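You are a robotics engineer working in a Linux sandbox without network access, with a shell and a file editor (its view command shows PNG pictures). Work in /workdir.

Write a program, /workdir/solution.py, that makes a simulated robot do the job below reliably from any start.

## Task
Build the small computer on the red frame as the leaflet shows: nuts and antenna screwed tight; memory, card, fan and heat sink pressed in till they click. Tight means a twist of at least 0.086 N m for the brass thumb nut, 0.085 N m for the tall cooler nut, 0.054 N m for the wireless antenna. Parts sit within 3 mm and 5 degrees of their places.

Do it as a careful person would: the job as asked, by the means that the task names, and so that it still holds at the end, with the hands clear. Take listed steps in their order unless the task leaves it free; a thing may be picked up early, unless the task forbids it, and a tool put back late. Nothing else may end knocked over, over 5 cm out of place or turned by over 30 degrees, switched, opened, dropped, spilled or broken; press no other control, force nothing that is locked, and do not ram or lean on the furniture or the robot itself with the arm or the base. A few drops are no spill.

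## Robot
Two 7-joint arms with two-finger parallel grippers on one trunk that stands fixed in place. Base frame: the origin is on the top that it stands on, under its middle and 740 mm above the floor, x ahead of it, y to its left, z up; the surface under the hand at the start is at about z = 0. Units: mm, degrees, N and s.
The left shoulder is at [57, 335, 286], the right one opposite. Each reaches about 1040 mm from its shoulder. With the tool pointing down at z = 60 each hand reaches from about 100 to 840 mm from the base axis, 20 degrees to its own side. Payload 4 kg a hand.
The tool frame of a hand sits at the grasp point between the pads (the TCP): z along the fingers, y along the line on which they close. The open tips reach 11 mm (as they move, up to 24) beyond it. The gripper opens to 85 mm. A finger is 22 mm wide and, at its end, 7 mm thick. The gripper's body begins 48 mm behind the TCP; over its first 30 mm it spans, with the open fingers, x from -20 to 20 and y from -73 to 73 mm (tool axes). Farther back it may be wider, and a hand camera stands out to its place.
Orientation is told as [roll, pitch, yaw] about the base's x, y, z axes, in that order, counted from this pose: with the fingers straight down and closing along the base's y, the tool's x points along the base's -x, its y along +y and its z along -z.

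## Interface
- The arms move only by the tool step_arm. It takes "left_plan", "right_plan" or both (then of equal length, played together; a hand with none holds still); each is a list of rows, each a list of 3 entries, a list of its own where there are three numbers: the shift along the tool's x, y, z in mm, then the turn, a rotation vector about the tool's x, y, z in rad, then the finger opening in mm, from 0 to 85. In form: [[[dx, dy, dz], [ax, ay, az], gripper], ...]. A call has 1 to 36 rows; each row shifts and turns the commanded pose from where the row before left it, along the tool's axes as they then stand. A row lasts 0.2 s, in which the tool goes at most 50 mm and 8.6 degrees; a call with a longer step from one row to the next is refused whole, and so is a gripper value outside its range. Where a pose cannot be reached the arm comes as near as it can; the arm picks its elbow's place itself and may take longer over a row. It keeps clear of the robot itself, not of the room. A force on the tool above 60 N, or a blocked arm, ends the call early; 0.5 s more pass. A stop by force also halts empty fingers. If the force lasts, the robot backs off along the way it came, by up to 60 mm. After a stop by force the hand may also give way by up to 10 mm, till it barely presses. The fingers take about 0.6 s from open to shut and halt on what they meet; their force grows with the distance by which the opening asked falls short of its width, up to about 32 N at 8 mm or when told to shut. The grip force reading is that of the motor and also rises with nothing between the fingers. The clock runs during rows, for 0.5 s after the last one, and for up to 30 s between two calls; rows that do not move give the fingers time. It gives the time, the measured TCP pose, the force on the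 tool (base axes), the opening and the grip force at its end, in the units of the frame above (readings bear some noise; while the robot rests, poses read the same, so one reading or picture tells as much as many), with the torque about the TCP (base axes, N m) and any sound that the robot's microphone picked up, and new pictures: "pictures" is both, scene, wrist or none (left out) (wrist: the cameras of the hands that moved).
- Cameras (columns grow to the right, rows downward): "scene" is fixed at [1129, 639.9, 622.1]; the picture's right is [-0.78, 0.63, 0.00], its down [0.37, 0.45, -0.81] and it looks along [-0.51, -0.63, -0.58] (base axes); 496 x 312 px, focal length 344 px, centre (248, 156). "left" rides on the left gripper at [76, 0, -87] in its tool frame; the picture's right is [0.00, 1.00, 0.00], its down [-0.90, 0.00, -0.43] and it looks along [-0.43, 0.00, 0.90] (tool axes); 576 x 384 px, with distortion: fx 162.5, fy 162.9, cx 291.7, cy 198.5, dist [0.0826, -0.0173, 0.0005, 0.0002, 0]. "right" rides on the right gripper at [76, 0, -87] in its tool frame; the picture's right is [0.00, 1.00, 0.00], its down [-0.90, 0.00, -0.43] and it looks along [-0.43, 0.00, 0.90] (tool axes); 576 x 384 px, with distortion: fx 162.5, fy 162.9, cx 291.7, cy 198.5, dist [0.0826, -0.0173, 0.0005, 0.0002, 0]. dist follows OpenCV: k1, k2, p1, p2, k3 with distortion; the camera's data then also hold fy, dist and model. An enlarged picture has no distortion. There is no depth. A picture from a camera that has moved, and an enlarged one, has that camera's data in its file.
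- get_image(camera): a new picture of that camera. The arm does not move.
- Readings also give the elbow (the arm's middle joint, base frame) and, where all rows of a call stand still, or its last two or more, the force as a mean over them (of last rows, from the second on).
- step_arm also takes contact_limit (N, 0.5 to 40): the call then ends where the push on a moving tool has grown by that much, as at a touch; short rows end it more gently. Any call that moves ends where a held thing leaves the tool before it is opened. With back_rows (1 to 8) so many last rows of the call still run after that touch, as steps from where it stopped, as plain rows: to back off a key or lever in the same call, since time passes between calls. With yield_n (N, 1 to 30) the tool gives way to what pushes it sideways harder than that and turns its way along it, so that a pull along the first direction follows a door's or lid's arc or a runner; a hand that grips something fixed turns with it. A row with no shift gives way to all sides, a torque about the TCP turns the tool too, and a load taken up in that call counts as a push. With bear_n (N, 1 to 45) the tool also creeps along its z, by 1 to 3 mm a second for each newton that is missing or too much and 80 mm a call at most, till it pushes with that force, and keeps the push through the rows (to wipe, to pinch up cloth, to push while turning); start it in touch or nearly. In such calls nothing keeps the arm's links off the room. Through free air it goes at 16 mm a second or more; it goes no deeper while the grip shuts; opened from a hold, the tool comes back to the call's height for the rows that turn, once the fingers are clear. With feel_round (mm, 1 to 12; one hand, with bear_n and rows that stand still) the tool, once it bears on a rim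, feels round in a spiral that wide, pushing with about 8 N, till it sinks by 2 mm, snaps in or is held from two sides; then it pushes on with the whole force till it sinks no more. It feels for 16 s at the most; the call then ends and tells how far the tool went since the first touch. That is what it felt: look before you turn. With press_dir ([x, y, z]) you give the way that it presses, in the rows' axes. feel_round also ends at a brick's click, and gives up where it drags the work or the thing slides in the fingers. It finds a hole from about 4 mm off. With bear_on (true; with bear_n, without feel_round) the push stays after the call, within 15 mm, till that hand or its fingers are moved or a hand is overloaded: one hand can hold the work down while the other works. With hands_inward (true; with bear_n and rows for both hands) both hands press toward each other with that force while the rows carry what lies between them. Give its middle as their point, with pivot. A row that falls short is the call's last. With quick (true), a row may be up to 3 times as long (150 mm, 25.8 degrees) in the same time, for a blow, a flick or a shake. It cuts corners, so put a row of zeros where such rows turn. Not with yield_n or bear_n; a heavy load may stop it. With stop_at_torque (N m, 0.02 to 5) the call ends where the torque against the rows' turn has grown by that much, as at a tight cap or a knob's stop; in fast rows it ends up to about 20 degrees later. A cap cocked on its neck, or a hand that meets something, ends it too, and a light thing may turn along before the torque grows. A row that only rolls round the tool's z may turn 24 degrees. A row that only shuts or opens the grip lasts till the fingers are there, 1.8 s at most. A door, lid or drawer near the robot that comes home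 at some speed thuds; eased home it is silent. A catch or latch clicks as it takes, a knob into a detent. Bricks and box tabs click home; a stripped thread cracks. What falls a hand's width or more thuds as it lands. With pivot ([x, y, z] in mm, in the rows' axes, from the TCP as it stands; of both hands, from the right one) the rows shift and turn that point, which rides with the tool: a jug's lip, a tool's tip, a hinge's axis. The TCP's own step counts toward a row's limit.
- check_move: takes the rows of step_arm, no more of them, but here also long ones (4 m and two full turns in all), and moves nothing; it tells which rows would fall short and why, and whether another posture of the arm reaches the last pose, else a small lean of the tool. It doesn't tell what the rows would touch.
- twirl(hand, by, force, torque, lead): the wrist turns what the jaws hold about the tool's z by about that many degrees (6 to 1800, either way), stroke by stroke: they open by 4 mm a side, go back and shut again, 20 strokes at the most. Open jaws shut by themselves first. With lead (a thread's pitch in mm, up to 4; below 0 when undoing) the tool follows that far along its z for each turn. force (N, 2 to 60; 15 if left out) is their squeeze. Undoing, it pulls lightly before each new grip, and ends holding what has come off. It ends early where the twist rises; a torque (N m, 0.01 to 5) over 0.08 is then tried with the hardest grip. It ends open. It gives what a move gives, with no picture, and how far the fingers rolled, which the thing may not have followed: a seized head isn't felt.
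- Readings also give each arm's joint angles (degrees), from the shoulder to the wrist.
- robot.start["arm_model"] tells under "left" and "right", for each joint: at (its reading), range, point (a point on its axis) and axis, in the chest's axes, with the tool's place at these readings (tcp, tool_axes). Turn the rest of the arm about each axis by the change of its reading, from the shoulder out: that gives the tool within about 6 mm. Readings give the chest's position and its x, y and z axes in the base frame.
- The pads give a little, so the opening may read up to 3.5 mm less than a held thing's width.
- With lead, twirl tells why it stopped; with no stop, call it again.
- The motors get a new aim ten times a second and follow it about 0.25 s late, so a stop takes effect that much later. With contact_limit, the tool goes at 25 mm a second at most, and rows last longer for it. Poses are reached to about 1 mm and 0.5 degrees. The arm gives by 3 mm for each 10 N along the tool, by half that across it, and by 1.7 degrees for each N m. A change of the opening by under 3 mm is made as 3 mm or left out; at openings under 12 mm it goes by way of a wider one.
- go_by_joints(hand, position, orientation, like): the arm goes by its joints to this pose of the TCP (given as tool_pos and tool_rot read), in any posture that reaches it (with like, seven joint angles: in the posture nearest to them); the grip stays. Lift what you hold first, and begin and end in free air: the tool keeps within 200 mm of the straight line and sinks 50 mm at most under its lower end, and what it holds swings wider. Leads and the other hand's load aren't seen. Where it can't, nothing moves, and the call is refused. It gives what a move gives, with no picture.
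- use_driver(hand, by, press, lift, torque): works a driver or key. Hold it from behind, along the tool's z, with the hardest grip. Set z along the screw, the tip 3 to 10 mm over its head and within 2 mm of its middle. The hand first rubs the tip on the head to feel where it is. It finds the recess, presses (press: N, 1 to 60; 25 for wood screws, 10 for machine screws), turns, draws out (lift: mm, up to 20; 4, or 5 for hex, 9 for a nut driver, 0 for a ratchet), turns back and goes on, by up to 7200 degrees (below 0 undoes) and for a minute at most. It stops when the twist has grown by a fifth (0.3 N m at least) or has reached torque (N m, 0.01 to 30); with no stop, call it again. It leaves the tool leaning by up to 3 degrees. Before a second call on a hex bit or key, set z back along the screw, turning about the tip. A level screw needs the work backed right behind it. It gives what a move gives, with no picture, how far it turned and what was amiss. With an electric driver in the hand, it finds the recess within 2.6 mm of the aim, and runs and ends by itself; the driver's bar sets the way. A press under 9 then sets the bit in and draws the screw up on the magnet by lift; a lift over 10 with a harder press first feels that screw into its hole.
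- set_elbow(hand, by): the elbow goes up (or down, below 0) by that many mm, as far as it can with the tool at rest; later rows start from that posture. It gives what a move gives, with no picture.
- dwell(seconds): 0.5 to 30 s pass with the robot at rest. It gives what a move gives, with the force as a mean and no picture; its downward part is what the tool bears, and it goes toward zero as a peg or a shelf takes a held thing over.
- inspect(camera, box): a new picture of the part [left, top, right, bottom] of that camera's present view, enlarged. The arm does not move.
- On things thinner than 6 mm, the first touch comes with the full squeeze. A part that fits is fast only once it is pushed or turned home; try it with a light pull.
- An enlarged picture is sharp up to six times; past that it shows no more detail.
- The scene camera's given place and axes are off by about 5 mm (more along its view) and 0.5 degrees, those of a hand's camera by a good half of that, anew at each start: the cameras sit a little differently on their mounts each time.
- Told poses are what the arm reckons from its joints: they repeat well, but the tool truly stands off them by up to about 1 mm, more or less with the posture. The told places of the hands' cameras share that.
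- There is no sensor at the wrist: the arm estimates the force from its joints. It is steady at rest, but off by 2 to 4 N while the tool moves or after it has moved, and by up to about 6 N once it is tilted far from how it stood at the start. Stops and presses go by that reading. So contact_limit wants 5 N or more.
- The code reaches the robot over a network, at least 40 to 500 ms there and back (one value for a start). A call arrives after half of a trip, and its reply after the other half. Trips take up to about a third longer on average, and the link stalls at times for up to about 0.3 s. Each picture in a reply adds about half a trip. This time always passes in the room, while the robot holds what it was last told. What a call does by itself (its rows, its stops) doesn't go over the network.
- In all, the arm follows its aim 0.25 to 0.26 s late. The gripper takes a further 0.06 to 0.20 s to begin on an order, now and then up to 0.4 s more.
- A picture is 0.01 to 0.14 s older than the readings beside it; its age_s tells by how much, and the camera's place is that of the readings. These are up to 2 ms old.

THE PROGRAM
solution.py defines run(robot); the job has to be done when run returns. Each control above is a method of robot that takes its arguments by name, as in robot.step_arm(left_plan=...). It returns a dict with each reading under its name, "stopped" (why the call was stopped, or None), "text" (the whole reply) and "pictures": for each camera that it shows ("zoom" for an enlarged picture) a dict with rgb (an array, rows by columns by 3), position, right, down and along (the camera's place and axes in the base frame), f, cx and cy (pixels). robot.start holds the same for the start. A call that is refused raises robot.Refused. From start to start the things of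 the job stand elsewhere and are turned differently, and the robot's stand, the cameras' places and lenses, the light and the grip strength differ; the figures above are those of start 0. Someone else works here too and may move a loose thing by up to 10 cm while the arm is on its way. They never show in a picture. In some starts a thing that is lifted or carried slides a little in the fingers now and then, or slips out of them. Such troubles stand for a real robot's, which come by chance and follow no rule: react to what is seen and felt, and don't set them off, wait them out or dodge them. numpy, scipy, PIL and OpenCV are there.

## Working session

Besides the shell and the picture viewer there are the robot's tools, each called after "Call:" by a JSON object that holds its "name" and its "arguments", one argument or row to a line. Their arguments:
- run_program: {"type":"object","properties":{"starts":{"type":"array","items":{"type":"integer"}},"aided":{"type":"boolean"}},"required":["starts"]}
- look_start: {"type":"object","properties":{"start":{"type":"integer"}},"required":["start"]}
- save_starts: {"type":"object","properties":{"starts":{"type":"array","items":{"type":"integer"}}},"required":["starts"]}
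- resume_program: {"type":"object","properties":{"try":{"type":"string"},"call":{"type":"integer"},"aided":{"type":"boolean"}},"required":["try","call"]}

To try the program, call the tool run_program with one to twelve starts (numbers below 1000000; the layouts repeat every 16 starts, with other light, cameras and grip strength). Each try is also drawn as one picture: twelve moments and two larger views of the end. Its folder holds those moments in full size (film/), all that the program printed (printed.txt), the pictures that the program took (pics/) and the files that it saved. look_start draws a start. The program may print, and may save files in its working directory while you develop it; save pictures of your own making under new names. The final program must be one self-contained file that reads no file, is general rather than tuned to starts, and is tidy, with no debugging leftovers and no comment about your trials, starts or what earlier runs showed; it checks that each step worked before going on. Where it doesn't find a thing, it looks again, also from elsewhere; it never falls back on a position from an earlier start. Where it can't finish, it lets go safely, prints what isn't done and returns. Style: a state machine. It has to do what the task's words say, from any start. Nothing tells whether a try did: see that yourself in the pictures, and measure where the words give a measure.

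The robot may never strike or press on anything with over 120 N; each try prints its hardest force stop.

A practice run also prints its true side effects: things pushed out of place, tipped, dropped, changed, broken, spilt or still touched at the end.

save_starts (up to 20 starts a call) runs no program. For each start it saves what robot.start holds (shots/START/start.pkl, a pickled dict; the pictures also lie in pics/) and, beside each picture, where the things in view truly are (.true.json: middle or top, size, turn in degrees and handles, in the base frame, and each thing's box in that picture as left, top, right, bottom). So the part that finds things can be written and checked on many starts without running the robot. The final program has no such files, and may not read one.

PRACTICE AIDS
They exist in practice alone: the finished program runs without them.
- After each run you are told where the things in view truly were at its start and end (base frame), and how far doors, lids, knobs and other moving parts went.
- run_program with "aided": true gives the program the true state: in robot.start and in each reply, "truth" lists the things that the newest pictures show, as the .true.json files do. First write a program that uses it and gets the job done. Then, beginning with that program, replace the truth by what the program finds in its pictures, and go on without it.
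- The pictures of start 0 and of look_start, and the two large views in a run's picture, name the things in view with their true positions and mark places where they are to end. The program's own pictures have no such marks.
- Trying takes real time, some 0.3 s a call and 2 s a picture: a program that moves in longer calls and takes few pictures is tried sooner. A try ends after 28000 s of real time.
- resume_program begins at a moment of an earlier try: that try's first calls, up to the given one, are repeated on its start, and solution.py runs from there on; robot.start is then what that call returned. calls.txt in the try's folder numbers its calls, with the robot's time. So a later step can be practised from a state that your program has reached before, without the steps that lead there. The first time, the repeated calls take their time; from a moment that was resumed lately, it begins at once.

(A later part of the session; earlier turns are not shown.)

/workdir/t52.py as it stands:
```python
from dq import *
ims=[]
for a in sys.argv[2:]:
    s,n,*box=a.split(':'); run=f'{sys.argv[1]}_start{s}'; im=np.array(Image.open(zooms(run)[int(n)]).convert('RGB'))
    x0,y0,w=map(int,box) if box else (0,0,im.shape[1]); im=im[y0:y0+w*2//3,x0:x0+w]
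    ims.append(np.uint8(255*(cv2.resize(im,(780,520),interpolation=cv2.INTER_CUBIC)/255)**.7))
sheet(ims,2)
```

Call:
{"name": "run_program", "arguments": {
  "starts": [68,74,71,4,15,10,12,23,26,31],
  "aided": true
}}

```text
start 68: the program ran to its end; ended at 332 s after 128 calls; force stops 0; side effects: none; picture: runs/021_start68/film.png
truly, at the start (base frame, mm): small power supply middle [650.0, 300.0, 26.0], turned 90.0 degrees; mini motherboard middle [625.0, -295.0, 46.0], turned 90.0 degrees; processor chip middle [680.0, 370.0, 19.0], turned 90.0 degrees; copper cooler block middle [465.0, -380.0, 19.0], turned 90.0 degrees; storage drive middle [440.0, 200.0, 56.0], turned 90.0 degrees; storage drive middle [440.0, 305.0, 56.0], turned 90.0 degrees; brass thumb nut middle [574.0, 320.0, 14.0], turned 84.0 degrees; brass thumb nut middle [715.0, 129.0, 14.0], turned 87.0 degrees; tall cooler nut middle [435.0, 45.0, 25.0], turned 90.0 degrees; tall cooler nut middle [435.0, 105.0, 25.0], turned 90.0 degrees; memory module middle [635.0, 180.0, 25.0], turned 90.0 degrees; memory module middle [635.0, 225.0, 25.0], turned 90.0 degrees; cooler fan middle [419.0, -279.0, 14.0], turned 58.0 degrees; chipset heat sink middle [578.0, -188.0, 15.0], turned 142.0 degrees; slim graphics card middle [357.0, -145.0, 8.0], turned -83.0 degrees; wireless antenna middle [495.0, 375.0, 35.0], turned 90.0 degrees
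truly, at the end (base frame, mm): small power supply middle [650.0, 300.0, 26.0], turned 90.0 degrees; mini motherboard middle [625.0, -295.0, 46.0], turned 90.0 degrees; processor chip middle [679.0, 370.0, 19.0], turned 90.0 degrees; copper cooler block middle [465.0, -380.0, 19.0], turned 90.0 degrees; storage drive middle [440.0, 200.0, 56.0], turned 90.0 degrees; storage drive middle [440.0, 305.0, 56.0], turned 90.0 degrees; brass thumb nut middle [574.0, 320.0, 14.0], turned 84.0 degrees; brass thumb nut middle [715.0, 129.0, 14.0], turned 87.0 degrees; tall cooler nut middle [435.0, 45.0, 25.0], turned 90.0 degrees; tall cooler nut middle [435.0, 105.0, 25.0], turned 90.0 degrees; memory module middle [635.0, 180.0, 25.0], turned 90.0 degrees; memory module middle [635.0, 225.0, 25.0], turned 90.0 degrees; cooler fan middle [419.0, -279.0, 14.0], turned 58.0 degrees; chipset heat sink middle [578.0, -188.0, 15.0], turned 142.0 degrees; slim graphics card middle [357.0, -145.0, 8.0], turned -83.0 degrees; wireless antenna middle [495.0, 375.0, 35.0], turned 90.0 degrees
d6.7/38 w40.1 ok | d5.4/0 w37.6 ok | d3.2/0 w34.8 ok | d7.6/0 w40.1 ok | d3.3/33 w34.8 DROP 15s | d9.1/0 w40.1 ok | d4.6/0 w34.8 ok | d7.0/38 w40.1 ok | d5.4/0 w37.6 ok

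start 74: the program ran to its end; ended at 371 s after 134 calls; force stops 0; side effects: none; picture: runs/021_start74/film.png
truly, at the start (base frame, mm): small power supply middle [684.0, 229.0, 26.0], turned -79.0 degrees; mini motherboard middle [625.0, -345.0, 46.0], turned 90.0 degrees; processor chip middle [680.0, 320.0, 19.0], turned 90.0 degrees; copper cooler block middle [465.0, -430.0, 19.0], turned 90.0 degrees; storage drive middle [440.0, 150.0, 56.0], turned 90.0 degrees; storage drive middle [440.0, 255.0, 56.0], turned 90.0 degrees; brass thumb nut middle [372.0, 135.0, 8.0], turned -124.0 degrees; brass thumb nut middle [724.0, 63.0, 14.0], turned 130.0 degrees; tall cooler nut middle [435.0, -5.0, 25.0], turned 90.0 degrees; tall cooler nut middle [435.0, 55.0, 25.0], turned 90.0 degrees; memory module middle [635.0, 130.0, 25.0], turned 90.0 degrees; memory module middle [635.0, 175.0, 25.0], turned 90.0 degrees; cooler fan middle [435.0, -275.0, 14.0], turned -77.0 degrees; chipset heat sink middle [366.0, -339.0, 9.0], turned 17.0 degrees; slim graphics card middle [435.0, -125.0, 38.0], turned 90.0 degrees; wireless antenna middle [495.0, 325.0, 35.0], turned 90.0 degrees
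truly, at the end (base frame, mm): small power supply middle [684.0, 229.0, 26.0], turned -79.0 degrees; mini motherboard middle [625.0, -345.0, 46.0], turned 90.0 degrees; processor chip middle [680.0, 320.0, 19.0], turned 90.0 degrees; copper cooler block middle [465.0, -430.0, 19.0], turned 90.0 degrees; storage drive middle [440.0, 150.0, 56.0], turned 90.0 degrees; storage drive middle [440.0, 255.0, 56.0], turned 90.0 degrees; brass thumb nut middle [372.0, 135.0, 8.0], turned -124.0 degrees; brass thumb nut middle [724.0, 63.0, 14.0], turned 130.0 degrees; tall cooler nut middle [435.0, -5.0, 25.0], turned 90.0 degrees; tall cooler nut middle [435.0, 55.0, 25.0], turned 90.0 degrees; memory module middle [635.0, 130.0, 25.0], turned 90.0 degrees; memory module middle [635.0, 175.0, 25.0], turned 90.0 degrees; cooler fan middle [435.0, -275.0, 14.0], turned -77.0 degrees; chipset heat sink middle [366.0, -339.0, 9.0], turned 17.0 degrees; slim graphics card middle [435.0, -125.0, 38.0], turned 90.0 degrees; wireless antenna middle [495.0, 325.0, 35.0], turned 90.0 degrees
d4.3/0 w34.8 ok | d7.0/38 w40.0 ok | d5.7/0 w34.8 ok | d3.9/0 w35.2 ok | d7.5/0 w40.0 ok | d3.2/33 w35.2 ok | d10.2/0 w40.0 ok | d4.0/0 w34.8 ok | d7.3/38 w40.0 ok

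start 71: the program ran to its end; ended at 344 s after 131 calls; force stops 0; side effects: none; picture: runs/021_start71/film.png
truly, at the start (base frame, mm): small power supply middle [650.0, 300.0, 26.0], turned 90.0 degrees; mini motherboard middle [625.0, -295.0, 46.0], turned 90.0 degrees; processor chip middle [680.0, 370.0, 19.0], turned 90.0 degrees; copper cooler block middle [465.0, -380.0, 19.0], turned 90.0 degrees; storage drive middle [440.0, 200.0, 56.0], turned 90.0 degrees; storage drive middle [440.0, 305.0, 56.0], turned 90.0 degrees; brass thumb nut middle [371.0, 384.0, 8.0], turned -85.0 degrees; brass thumb nut middle [587.0, 358.0, 14.0], turned -48.0 degrees; tall cooler nut middle [435.0, 45.0, 25.0], turned 90.0 degrees; tall cooler nut middle [435.0, 105.0, 25.0], turned 90.0 degrees; memory module middle [635.0, 180.0, 25.0], turned 90.0 degrees; memory module middle [635.0, 225.0, 25.0], turned 90.0 degrees; cooler fan middle [365.0, -261.0, 8.0], turned -100.0 degrees; chipset heat sink middle [503.0, -281.0, 15.0], turned 66.0 degrees; slim graphics card middle [435.0, -75.0, 38.0], turned 90.0 degrees; wireless antenna middle [495.0, 375.0, 35.0], turned 90.0 degrees
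truly, at the end (base frame, mm): small power supply middle [650.0, 300.0, 26.0], turned 90.0 degrees; mini motherboard middle [625.0, -295.0, 46.0], turned 90.0 degrees; processor chip middle [680.0, 371.0, 19.0], turned 90.0 degrees; copper cooler block middle [465.0, -380.0, 19.0], turned 90.0 degrees; storage drive middle [440.0, 200.0, 56.0], turned 90.0 degrees; storage drive middle [440.0, 305.0, 56.0], turned 90.0 degrees; brass thumb nut middle [371.0, 384.0, 8.0], turned -85.0 degrees; brass thumb nut middle [587.0, 358.0, 14.0], turned -48.0 degrees; tall cooler nut middle [435.0, 45.0, 25.0], turned 90.0 degrees; tall cooler nut middle [435.0, 105.0, 25.0], turned 90.0 degrees; memory module middle [635.0, 180.0, 25.0], turned 90.0 degrees; memory module middle [635.0, 225.0, 25.0], turned 90.0 degrees; cooler fan middle [365.0, -261.0, 8.0], turned -100.0 degrees; chipset heat sink middle [503.0, -281.0, 15.0], turned 66.0 degrees; slim graphics card middle [435.0, -75.0, 38.0], turned 90.0 degrees; wireless antenna middle [495.0, 375.0, 35.0], turned 90.0 degrees
d7.4/0 w40.1 ok | d3.1/33 w35.3 ok | d9.3/0 w40.1 ok | d3.7/0 w35.3 ok | d6.7/38 w40.1 ok | d6.0/0 w34.8 ok | d3.7/0 w34.8 DROP 17s | d7.3/0 w40.1 ok | d3.2/33 w34.8 ok

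start 4: the program ran to its end; ended at 349 s after 128 calls; force stops 0; side effects: none; picture: runs/021_start4/film.png
truly, at the start (base frame, mm): small power supply middle [650.0, 300.0, 26.0], turned 90.0 degrees; mini motherboard middle [625.0, -295.0, 46.0], turned 90.0 degrees; processor chip middle [680.0, 370.0, 19.0], turned 90.0 degrees; copper cooler block middle [465.0, -380.0, 19.0], turned 90.0 degrees; storage drive middle [440.0, 200.0, 56.0], turned 90.0 degrees; storage drive middle [440.0, 305.0, 56.0], turned 90.0 degrees; brass thumb nut middle [574.0, 320.0, 14.0], turned 83.0 degrees; brass thumb nut middle [715.0, 129.0, 14.0], turned 87.0 degrees; tall cooler nut middle [435.0, 45.0, 25.0], turned 90.0 degrees; tall cooler nut middle [435.0, 105.0, 25.0], turned 90.0 degrees; memory module middle [635.0, 180.0, 25.0], turned 90.0 degrees; memory module middle [635.0, 225.0, 25.0], turned 90.0 degrees; cooler fan middle [419.0, -279.0, 14.0], turned 58.0 degrees; chipset heat sink middle [578.0, -188.0, 15.0], turned 142.0 degrees; slim graphics card middle [357.0, -145.0, 8.0], turned -83.0 degrees; wireless antenna middle [495.0, 375.0, 35.0], turned 90.0 degrees
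truly, at the end (base frame, mm): small power supply middle [650.0, 300.0, 26.0], turned 90.0 degrees; mini motherboard middle [625.0, -295.0, 46.0], turned 90.0 degrees; processor chip middle [680.0, 370.0, 19.0], turned 90.0 degrees; copper cooler block middle [465.0, -380.0, 19.0], turned 90.0 degrees; storage drive middle [440.0, 200.0, 56.0], turned 90.0 degrees; storage drive middle [440.0, 305.0, 56.0], turned 90.0 degrees; brass thumb nut middle [574.0, 320.0, 14.0], turned 83.0 degrees; brass thumb nut middle [715.0, 129.0, 14.0], turned 87.0 degrees; tall cooler nut middle [435.0, 45.0, 25.0], turned 90.0 degrees; tall cooler nut middle [435.0, 105.0, 25.0], turned 90.0 degrees; memory module middle [635.0, 180.0, 25.0], turned 90.0 degrees; memory module middle [635.0, 225.0, 25.0], turned 90.0 degrees; cooler fan middle [419.0, -279.0, 14.0], turned 58.0 degrees; chipset heat sink middle [578.0, -188.0, 15.0], turned 142.0 degrees; slim graphics card middle [357.0, -145.0, 8.0], turned -83.0 degrees; wireless antenna middle [495.0, 375.0, 35.0], turned 90.0 degrees
d4.5/0 w35.3 ok | d6.8/38 w39.9 ok | d6.2/0 w37.6 DROP 17s | d3.2/0 w34.6 ok | d7.3/0 w39.9 ok | d3.3/33 w34.6 ok | d9.5/0 w39.9 ok | d3.8/0 w34.6 ok | d7.4/38 w39.9 ok

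start 15: the program ran to its end; ended at 347 s after 136 calls; force stops 0; side effects: none; picture: runs/021_start15/film.png
truly, at the start (base frame, mm): small power supply middle [650.0, 300.0, 26.0], turned 90.0 degrees; mini motherboard middle [625.0, -295.0, 46.0], turned 90.0 degrees; processor chip middle [680.0, 370.0, 19.0], turned 90.0 degrees; copper cooler block middle [465.0, -380.0, 19.0], turned 90.0 degrees; storage drive middle [440.0, 200.0, 56.0], turned 90.0 degrees; storage drive middle [440.0, 305.0, 56.0], turned 90.0 degrees; brass thumb nut middle [420.0, 421.0, 7.0], turned 180.0 degrees; brass thumb nut middle [597.0, 427.0, 8.0], turned 122.0 degrees; tall cooler nut middle [435.0, 45.0, 25.0], turned 90.0 degrees; tall cooler nut middle [435.0, 105.0, 25.0], turned 90.0 degrees; memory module middle [635.0, 180.0, 25.0], turned 90.0 degrees; memory module middle [635.0, 225.0, 25.0], turned 90.0 degrees; cooler fan middle [399.0, -246.0, 13.0], turned -117.0 degrees; chipset heat sink middle [516.0, -217.0, 15.0], turned 102.0 degrees; slim graphics card middle [382.0, -106.0, 12.0], turned -91.0 degrees; wireless antenna middle [495.0, 375.0, 35.0], turned 90.0 degrees
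truly, at the end (base frame, mm): small power supply middle [650.0, 300.0, 26.0], turned 90.0 degrees; mini motherboard middle [625.0, -295.0, 46.0], turned 90.0 degrees; processor chip middle [680.0, 370.0, 19.0], turned 90.0 degrees; copper cooler block middle [465.0, -380.0, 19.0], turned 90.0 degrees; storage drive middle [440.0, 200.0, 56.0], turned 90.0 degrees; storage drive middle [440.0, 305.0, 56.0], turned 90.0 degrees; brass thumb nut middle [420.0, 421.0, 7.0], turned 180.0 degrees; brass thumb nut middle [597.0, 427.0, 8.0], turned 122.0 degrees; tall cooler nut middle [435.0, 45.0, 25.0], turned 90.0 degrees; tall cooler nut middle [435.0, 105.0, 25.0], turned 90.0 degrees; memory module middle [635.0, 180.0, 25.0], turned 90.0 degrees; memory module middle [635.0, 225.0, 25.0], turned 90.0 degrees; cooler fan middle [399.0, -246.0, 13.0], turned -117.0 degrees; chipset heat sink middle [516.0, -217.0, 15.0], turned 102.0 degrees; slim graphics card middle [382.0, -106.0, 12.0], turned -91.0 degrees; wireless antenna middle [495.0, 375.0, 35.0], turned 90.0 degrees
d7.7/0 w39.9 ok | d3.1/33 w34.8 ok | d9.3/0 w39.9 ok | d4.2/0 w35.1 ok | d7.5/38 w39.9 ok | d5.7/0 w37.5 ok | d3.6/0 w34.8 ok | d7.2/0 w39.9 ok | d3.1/33 w34.8 ok

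start 10: the program ran to its end; ended at 318 s after 127 calls; force stops 0; side effects: none; picture: runs/021_start10/film.png
truly, at the start (base frame, mm): small power supply middle [684.0, 229.0, 26.0], turned -79.0 degrees; mini motherboard middle [625.0, -345.0, 46.0], turned 90.0 degrees; processor chip middle [680.0, 320.0, 19.0], turned 90.0 degrees; copper cooler block middle [465.0, -430.0, 19.0], turned 90.0 degrees; storage drive middle [440.0, 150.0, 56.0], turned 90.0 degrees; storage drive middle [440.0, 255.0, 56.0], turned 90.0 degrees; brass thumb nut middle [372.0, 134.0, 8.0], turned -124.0 degrees; brass thumb nut middle [724.0, 63.0, 14.0], turned 130.0 degrees; tall cooler nut middle [435.0, -5.0, 25.0], turned 90.0 degrees; tall cooler nut middle [435.0, 55.0, 25.0], turned 90.0 degrees; memory module middle [635.0, 130.0, 25.0], turned 90.0 degrees; memory module middle [635.0, 175.0, 25.0], turned 90.0 degrees; cooler fan middle [435.0, -275.0, 14.0], turned -77.0 degrees; chipset heat sink middle [366.0, -339.0, 9.0], turned 17.0 degrees; slim graphics card middle [435.0, -125.0, 38.0], turned 90.0 degrees; wireless antenna middle [495.0, 325.0, 35.0], turned 90.0 degrees
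truly, at the end (base frame, mm): small power supply middle [684.0, 229.0, 26.0], turned -79.0 degrees; mini motherboard middle [625.0, -345.0, 46.0], turned 90.0 degrees; processor chip middle [680.0, 320.0, 19.0], turned 90.0 degrees; copper cooler block middle [465.0, -430.0, 19.0], turned 90.0 degrees; storage drive middle [440.0, 150.0, 56.0], turned 90.0 degrees; storage drive middle [440.0, 255.0, 56.0], turned 90.0 degrees; brass thumb nut middle [372.0, 134.0, 8.0], turned -124.0 degrees; brass thumb nut middle [724.0, 63.0, 14.0], turned 130.0 degrees; tall cooler nut middle [435.0, -5.0, 25.0], turned 90.0 degrees; tall cooler nut middle [435.0, 55.0, 25.0], turned 90.0 degrees; memory module middle [635.0, 130.0, 25.0], turned 90.0 degrees; memory module middle [635.0, 175.0, 25.0], turned 90.0 degrees; cooler fan middle [435.0, -275.0, 14.0], turned -77.0 degrees; chipset heat sink middle [366.0, -339.0, 9.0], turned 17.0 degrees; slim graphics card middle [435.0, -125.0, 38.0], turned 90.0 degrees; wireless antenna middle [495.0, 325.0, 35.0], turned 90.0 degrees
d9.3/0 w39.9 ok | d3.7/0 w34.8 ok | d7.1/38 w39.9 ok | d5.4/0 w37.2 DROP 17s | d3.4/0 w34.8 ok | d7.5/0 w39.9 ok | d3.2/33 w34.8 ok | d9.7/0 w39.9 ok | d3.7/0 w35.1 ok

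start 12: the program ran to its end; ended at 308 s after 125 calls; force stops 0; side effects: none; picture: runs/021_start12/film.png
truly, at the start (base frame, mm): small power supply middle [600.0, 350.0, 26.0], turned 90.0 degrees; mini motherboard middle [575.0, -245.0, 46.0], turned 90.0 degrees; processor chip middle [630.0, 420.0, 19.0], turned 90.0 degrees; copper cooler block middle [415.0, -330.0, 19.0], turned 90.0 degrees; storage drive middle [390.0, 250.0, 56.0], turned 90.0 degrees; storage drive middle [390.0, 355.0, 56.0], turned 90.0 degrees; brass thumb nut middle [448.0, 479.0, 8.0], turned -174.0 degrees; brass thumb nut middle [375.0, 426.0, 14.0], turned 112.0 degrees; tall cooler nut middle [385.0, 95.0, 25.0], turned 90.0 degrees; tall cooler nut middle [385.0, 155.0, 25.0], turned 90.0 degrees; memory module middle [585.0, 230.0, 25.0], turned 90.0 degrees; memory module middle [585.0, 275.0, 25.0], turned 90.0 degrees; cooler fan middle [448.0, -258.0, 14.0], turned -108.0 degrees; chipset heat sink middle [303.0, -271.0, 9.0], turned -83.0 degrees; slim graphics card middle [342.0, -114.0, 13.0], turned -81.0 degrees; wireless antenna middle [445.0, 425.0, 35.0], turned 90.0 degrees
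truly, at the end (base frame, mm): small power supply middle [600.0, 350.0, 26.0], turned 90.0 degrees; mini motherboard middle [575.0, -245.0, 46.0], turned 90.0 degrees; processor chip middle [629.0, 420.0, 19.0], turned 90.0 degrees; copper cooler block middle [415.0, -330.0, 19.0], turned 90.0 degrees; storage drive middle [390.0, 250.0, 56.0], turned 90.0 degrees; storage drive middle [390.0, 355.0, 56.0], turned 90.0 degrees; brass thumb nut middle [448.0, 479.0, 8.0], turned -174.0 degrees; brass thumb nut middle [375.0, 426.0, 14.0], turned 112.0 degrees; tall cooler nut middle [385.0, 95.0, 25.0], turned 90.0 degrees; tall cooler nut middle [385.0, 155.0, 25.0], turned 90.0 degrees; memory module middle [585.0, 230.0, 25.0], turned 90.0 degrees; memory module middle [585.0, 275.0, 25.0], turned 90.0 degrees; cooler fan middle [448.0, -258.0, 14.0], turned -108.0 degrees; chipset heat sink middle [303.0, -271.0, 9.0], turned -83.0 degrees; slim graphics card middle [342.0, -114.0, 13.0], turned -81.0 degrees; wireless antenna middle [445.0, 425.0, 35.0], turned 90.0 degrees
d7.5/38 w40.0 ok | d5.3/0 w36.8 DROP 17s | d3.3/0 w35.2 ok | d7.5/0 w40.0 ok | d3.2/33 w34.8 DROP 8s | d9.1/0 w40.0 ok | d4.7/0 w35.2 ok | d7.6/38 w38.0 ok | d5.8/0 w37.6 ok

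start 23: the program ran to its end; ended at 368 s after 136 calls; force stops 0; side effects: none; picture: runs/021_start23/film.png
truly, at the start (base frame, mm): small power supply middle [650.0, 300.0, 26.0], turned 90.0 degrees; mini motherboard middle [625.0, -295.0, 46.0], turned 90.0 degrees; processor chip middle [680.0, 370.0, 19.0], turned 90.0 degrees; copper cooler block middle [465.0, -380.0, 19.0], turned 90.0 degrees; storage drive middle [440.0, 200.0, 56.0], turned 90.0 degrees; storage drive middle [440.0, 305.0, 56.0], turned 90.0 degrees; brass thumb nut middle [371.0, 384.0, 8.0], turned -85.0 degrees; brass thumb nut middle [587.0, 358.0, 14.0], turned -48.0 degrees; tall cooler nut middle [435.0, 45.0, 25.0], turned 90.0 degrees; tall cooler nut middle [435.0, 105.0, 25.0], turned 90.0 degrees; memory module middle [635.0, 180.0, 25.0], turned 90.0 degrees; memory module middle [635.0, 225.0, 25.0], turned 90.0 degrees; cooler fan middle [365.0, -261.0, 8.0], turned -100.0 degrees; chipset heat sink middle [503.0, -281.0, 15.0], turned 66.0 degrees; slim graphics card middle [435.0, -75.0, 38.0], turned 90.0 degrees; wireless antenna middle [495.0, 375.0, 35.0], turned 90.0 degrees
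truly, at the end (base frame, mm): small power supply middle [650.0, 300.0, 26.0], turned 90.0 degrees; mini motherboard middle [625.0, -295.0, 46.0], turned 90.0 degrees; processor chip middle [679.0, 370.0, 19.0], turned 90.0 degrees; copper cooler block middle [465.0, -380.0, 19.0], turned 90.0 degrees; storage drive middle [440.0, 200.0, 56.0], turned 90.0 degrees; storage drive middle [440.0, 305.0, 56.0], turned 90.0 degrees; brass thumb nut middle [371.0, 384.0, 8.0], turned -85.0 degrees; brass thumb nut middle [587.0, 358.0, 14.0], turned -48.0 degrees; tall cooler nut middle [435.0, 45.0, 25.0], turned 90.0 degrees; tall cooler nut middle [435.0, 105.0, 25.0], turned 90.0 degrees; memory module middle [635.0, 180.0, 25.0], turned 90.0 degrees; memory module middle [635.0, 225.0, 25.0], turned 90.0 degrees; cooler fan middle [365.0, -261.0, 8.0], turned -100.0 degrees; chipset heat sink middle [503.0, -281.0, 15.0], turned 66.0 degrees; slim graphics card middle [435.0, -75.0, 38.0], turned 90.0 degrees; wireless antenna middle [495.0, 375.0, 35.0], turned 90.0 degrees
d3.4/33 w34.9 ok | d9.1/0 w39.9 ok | d4.6/0 w34.9 ok | d6.8/38 w39.9 ok | d5.5/0 w37.6 ok | d4.1/0 w34.9 ok | d7.5/0 w39.9 ok | d3.8/33 w34.9 ok | d9.3/0 w39.9 ok

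start 26: the program ran to its end; ended at 341 s after 130 calls; force stops 0; side effects: none; picture: runs/021_start26/film.png
truly, at the start (base frame, mm): small power supply middle [684.0, 229.0, 26.0], turned -79.0 degrees; mini motherboard middle [625.0, -345.0, 46.0], turned 90.0 degrees; processor chip middle [680.0, 320.0, 19.0], turned 90.0 degrees; copper cooler block middle [465.0, -430.0, 19.0], turned 90.0 degrees; storage drive middle [440.0, 150.0, 56.0], turned 90.0 degrees; storage drive middle [440.0, 255.0, 56.0], turned 90.0 degrees; brass thumb nut middle [372.0, 135.0, 8.0], turned -124.0 degrees; brass thumb nut middle [724.0, 63.0, 14.0], turned 130.0 degrees; tall cooler nut middle [435.0, -5.0, 25.0], turned 90.0 degrees; tall cooler nut middle [435.0, 55.0, 25.0], turned 90.0 degrees; memory module middle [635.0, 130.0, 25.0], turned 90.0 degrees; memory module middle [635.0, 175.0, 25.0], turned 90.0 degrees; cooler fan middle [435.0, -275.0, 14.0], turned -77.0 degrees; chipset heat sink middle [366.0, -339.0, 9.0], turned 17.0 degrees; slim graphics card middle [435.0, -125.0, 38.0], turned 90.0 degrees; wireless antenna middle [495.0, 325.0, 35.0], turned 90.0 degrees
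truly, at the end (base frame, mm): small power supply middle [684.0, 229.0, 26.0], turned -79.0 degrees; mini motherboard middle [625.0, -345.0, 46.0], turned 90.0 degrees; processor chip middle [680.0, 321.0, 19.0], turned 90.0 degrees; copper cooler block middle [465.0, -430.0, 19.0], turned 90.0 degrees; storage drive middle [440.0, 150.0, 56.0], turned 90.0 degrees; storage drive middle [440.0, 255.0, 56.0], turned 90.0 degrees; brass thumb nut middle [372.0, 135.0, 8.0], turned -124.0 degrees; brass thumb nut middle [724.0, 63.0, 14.0], turned 130.0 degrees; tall cooler nut middle [435.0, -5.0, 25.0], turned 90.0 degrees; tall cooler nut middle [435.0, 55.0, 25.0], turned 90.0 degrees; memory module middle [635.0, 130.0, 25.0], turned 90.0 degrees; memory module middle [635.0, 175.0, 25.0], turned 90.0 degrees; cooler fan middle [435.0, -275.0, 14.0], turned -77.0 degrees; chipset heat sink middle [366.0, -339.0, 9.0], turned 17.0 degrees; slim graphics card middle [435.0, -125.0, 38.0], turned 90.0 degrees; wireless antenna middle [495.0, 325.0, 35.0], turned 90.0 degrees
d7.0/38 w40.0 ok | d5.3/0 w34.9 ok | d3.7/0 w35.1 ok | d7.4/0 w40.0 ok | d3.2/33 w34.9 ok | d9.5/0 w40.0 ok | d3.9/0 w34.9 ok | d6.6/38 w40.0 ok | d5.2/0 w34.9 ok

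start 31: the program ran to its end; ended at 333 s after 129 calls; force stops 0; side effects: none; picture: runs/021_start31/film.png
truly, at the start (base frame, mm): small power supply middle [650.0, 300.0, 26.0], turned 90.0 degrees; mini motherboard middle [625.0, -295.0, 46.0], turned 90.0 degrees; processor chip middle [680.0, 370.0, 19.0], turned 90.0 degrees; copper cooler block middle [465.0, -380.0, 19.0], turned 90.0 degrees; storage drive middle [440.0, 200.0, 56.0], turned 90.0 degrees; storage drive middle [440.0, 305.0, 56.0], turned 90.0 degrees; brass thumb nut middle [420.0, 421.0, 7.0], turned 180.0 degrees; brass thumb nut middle [597.0, 427.0, 8.0], turned 122.0 degrees; tall cooler nut middle [435.0, 45.0, 25.0], turned 90.0 degrees; tall cooler nut middle [435.0, 105.0, 25.0], turned 90.0 degrees; memory module middle [635.0, 180.0, 25.0], turned 90.0 degrees; memory module middle [635.0, 225.0, 25.0], turned 90.0 degrees; cooler fan middle [399.0, -246.0, 13.0], turned -117.0 degrees; chipset heat sink middle [516.0, -217.0, 15.0], turned 102.0 degrees; slim graphics card middle [382.0, -106.0, 12.0], turned -91.0 degrees; wireless antenna middle [495.0, 375.0, 35.0], turned 90.0 degrees
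truly, at the end (base frame, mm): small power supply middle [650.0, 300.0, 26.0], turned 90.0 degrees; mini motherboard middle [625.0, -295.0, 46.0], turned 90.0 degrees; processor chip middle [680.0, 370.0, 19.0], turned 90.0 degrees; copper cooler block middle [465.0, -380.0, 19.0], turned 90.0 degrees; storage drive middle [440.0, 200.0, 56.0], turned 90.0 degrees; storage drive middle [440.0, 305.0, 56.0], turned 90.0 degrees; brass thumb nut middle [420.0, 421.0, 7.0], turned 180.0 degrees; brass thumb nut middle [597.0, 427.0, 8.0], turned 122.0 degrees; tall cooler nut middle [435.0, 45.0, 25.0], turned 90.0 degrees; tall cooler nut middle [435.0, 105.0, 25.0], turned 90.0 degrees; memory module middle [635.0, 180.0, 25.0], turned 90.0 degrees; memory module middle [635.0, 225.0, 25.0], turned 90.0 degrees; cooler fan middle [399.0, -246.0, 13.0], turned -117.0 degrees; chipset heat sink middle [516.0, -217.0, 15.0], turned 102.0 degrees; slim graphics card middle [382.0, -106.0, 12.0], turned -91.0 degrees; wireless antenna middle [495.0, 375.0, 35.0], turned 90.0 degrees
d9.5/0 w40.0 ok | d4.0/0 w34.8 ok | d7.4/38 w40.0 ok | d5.7/0 w39.6 ok | d3.3/0 w34.8 ok | d7.4/0 w40.0 ok | d3.7/33 w35.2 DROP 9s | d9.6/0 w40.0 ok | d4.2/0 w34.8 ok
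```

```bash
cd /workdir; for s in 65 68 69 71 72 73 75 76 77 78; do echo "--- $s"; awk '/== seat processor/{p=1} p{print} /set_back|== mount/{p=0}' runs/020_start$s/log.txt | grep -E "contact_limit|bear_n|HEIGHT|MATCH" | cut -c1-150; done; grep -n "line_up processor" -A6 runs/020_start71/log.txt | grep pic
```

```text
--- 65
#276 t715 step_ l 6 {'contact_limit': 7} [609.5, -19.2, 53.7] [-0.2, -0.4, 89.8] F [0.1, 1.0, 2.6] w 34.9 J7 69.4 stopped in row 6 (left hand): the fo
#277 t716 step_ l 3 {'contact_limit': 9} [609.1, -19.3, 53.8] [0.1, -0.7, 89.7] F [-1.1, 0.9, 7.6] w 34.9 J7 69.2 
  HEIGHT 0.4 rest 0.0 []
  MATCH processor True pic 97 0.63 [609.1 -19.1  32.4] err [-0.9  0.9] foot +0.4 yaw -0.5 tilt 0/0
--- 68
#284 t723 step_ r 6 {'contact_limit': 7} [559.7, -68.6, 55.2] [-0.1, 0.7, -90.0] F [1.5, -0.3, 1.2] w 34.8 J7 47.8 stopped in row 6 (right hand): the 
#285 t724 step_ r 3 {'contact_limit': 9} [559.8, -68.6, 55.2] [0.0, 0.7, -90.0] F [0.0, -2.6, 7.3] w 34.8 J7 47.8 
  HEIGHT 0.4 rest 0.0 []
  MATCH processor True pic 93 0.64 [560.5 -69.3  32. ] err [ 0.5 -0.3] foot +0.0 yaw +0.1 tilt 0/0
--- 69
#314 t734 step_ r 6 {'contact_limit': 7} [660.7, -71.1, 54.6] [0.0, 0.2, 90.5] F [-2.0, -0.2, 0.3] w 35.1 J7 -100.4 stopped in row 6 (right hand): the
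#315 t735 step_ r 3 {'contact_limit': 9} [660.8, -71.1, 54.5] [0.0, 0.1, 90.6] F [-2.7, 0.1, 5.0] w 35.1 J7 -100.4 
  HEIGHT 0.2 rest 0.0 []
  MATCH processor True pic 100 0.71 [660.9 -70.6  32.3] err [-0.1  0.4] foot +0.3 yaw -0.4 tilt 0/0
--- 71
#220 t631 step_ l 6 {'contact_limit': 7} [560.3, -71.0, 54.8] [0.1, 0.1, 90.4] F [2.0, 1.1, 4.3] w 34.8 J7 42.6 
#221 t633 step_ l 3 {'contact_limit': 9} [560.5, -71.4, 54.8] [-0.1, 0.0, 90.1] F [2.1, 2.0, 9.7] w 34.8 J7 42.8 
  HEIGHT 0.3 rest 0.0 []
  MATCH processor True pic 78 0.61 [560.2 -70.9  31.9] err [0.2 0.1] foot -0.1 yaw -0.0 tilt 0/0
--- 72
#523 t993 step_ l 6 {'contact_limit': 7} [660.5, -67.7, 56.3] [0.2, 5.0, 90.2] F [-0.2, 1.2, 1.3] w 34.8 J7 47.8 stopped in row 6 (left hand): the for
#524 t994 step_ l 3 {'contact_limit': 9} [660.4, -67.6, 56.2] [-0.2, 5.1, 90.0] F [-1.4, -0.9, 5.0] w 34.8 J7 47.4 
  HEIGHT 0.8 rest 0.0 []
  MATCH processor True pic 277 0.51 [660.4 -69.5  32.7] err [ 0.4 -0.5] foot +0.7 yaw +0.1 tilt 0/0
--- 73
#277 t692 step_ l 6 {'contact_limit': 7} [609.5, -114.2, 56.2] [0.1, 12.7, 90.3] F [0.1, 0.6, 1.8] w 34.6 J7 51.9 stopped in row 6 (left hand): the fo
#278 t693 step_ l 4 {'contact_limit': 9} [609.3, -114.1, 56.2] [-0.2, 12.4, 89.8] F [0.1, 0.3, 7.0] w 34.6 J7 52.1 
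#279 t700 step_ l 10 {'bear_n': 8, 'feel_round': 3} [608.4, -113.8, 56.7] [-1.2, 12.6, 89.8] F [1.2, 0.8, -1.1] w 34.6 J7 51.6 the left tool went sinc
  HEIGHT 2.2 rest 0.0 []
  MATCH processor True pic 94 0.55 [ 608.8 -119.2   32.9] err [-0.2 -0.2] foot +0.9 yaw +0.0 tilt 0/0
--- 75
#256 t666 step_ r 6 {'contact_limit': 7} [660.5, -70.7, 54.7] [0.0, 1.8, -90.5] F [-3.4, -1.0, 6.9] w 34.6 J7 58.9 
#257 t668 step_ r 3 {'contact_limit': 9} [660.6, -70.5, 54.3] [0.0, 1.0, -90.3] F [-4.8, -3.3, 12.4] w 34.6 J7 58.6 
  HEIGHT 0.7 rest 0.0 []
  MATCH processor True pic 89 0.50 [660.7 -69.4  32.3] err [0.7 0.6] foot +0.3 yaw -0.4 tilt 0/0
--- 76
#232 t644 step_ l 6 {'contact_limit': 7} [511.6, -19.2, 54.5] [0.3, 0.6, 90.2] F [-1.2, 2.3, 6.2] w 34.8 J7 38.6 
#233 t645 step_ l 3 {'contact_limit': 9} [511.5, -19.4, 54.5] [-0.3, 1.0, 89.9] F [-1.8, 2.5, 12.0] w 34.8 J7 38.6 
  HEIGHT 0.2 rest 0.0 []
  MATCH processor True pic 84 0.60 [511.1 -19.4  32. ] err [0.1 0.6] foot +0.0 yaw -0.3 tilt 0/0
--- 77
#345 t708 step_ l 6 {'contact_limit': 7} [659.2, -68.5, 56.6] [0.0, 4.5, 89.7] F [0.3, -0.5, 5.4] w 34.8 J7 56.9 
#346 t709 step_ l 3 {'contact_limit': 9} [659.3, -68.5, 56.5] [0.0, 4.4, 89.7] F [-1.4, 0.4, 10.3] w 34.8 J7 57.0 
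  HEIGHT 0.5 rest 0.0 []
  MATCH processor True pic 129 0.67 [658.8 -70.1  31.8] err [-0.2 -0.1] foot -0.2 yaw -0.3 tilt 0/0
--- 78
#303 t732 step_ l 6 {'contact_limit': 7} [660.1, -68.7, 55.0] [0.0, 5.0, 90.2] F [-1.0, 1.2, 5.2] w 34.9 J7 59.7 
#304 t733 step_ l 2 {'contact_limit': 9} [660.2, -68.7, 55.0] [-0.1, 5.1, 90.2] F [-0.9, 1.0, 8.3] w 34.9 J7 59.8 
  HEIGHT -0.5 rest 0.0 []
  MATCH processor True pic 99 0.52 [659.3 -70.   31.8] err [-0.7 -0. ] foot -0.2 yaw +0.1 tilt 0/0
319-  FOLLOW pic 76 slid 0.1 0.1  err [ 0.4 -1.1] foot -0.0 yaw -0.2 tilt 0/0
320-  ALIGN True pic 76 sup 0.89 by [ 0.2 -0.2 -0.1] frame [585.3 -66.2   0.1   0.4] err [ 0.6 -0. ] foot +0.1 yaw +0.6 tilt 0/0
```

```bash
cd /workdir && python3 t52.py 020 71:76 71:78 71:79 76:82
```

```text
(no output)
```

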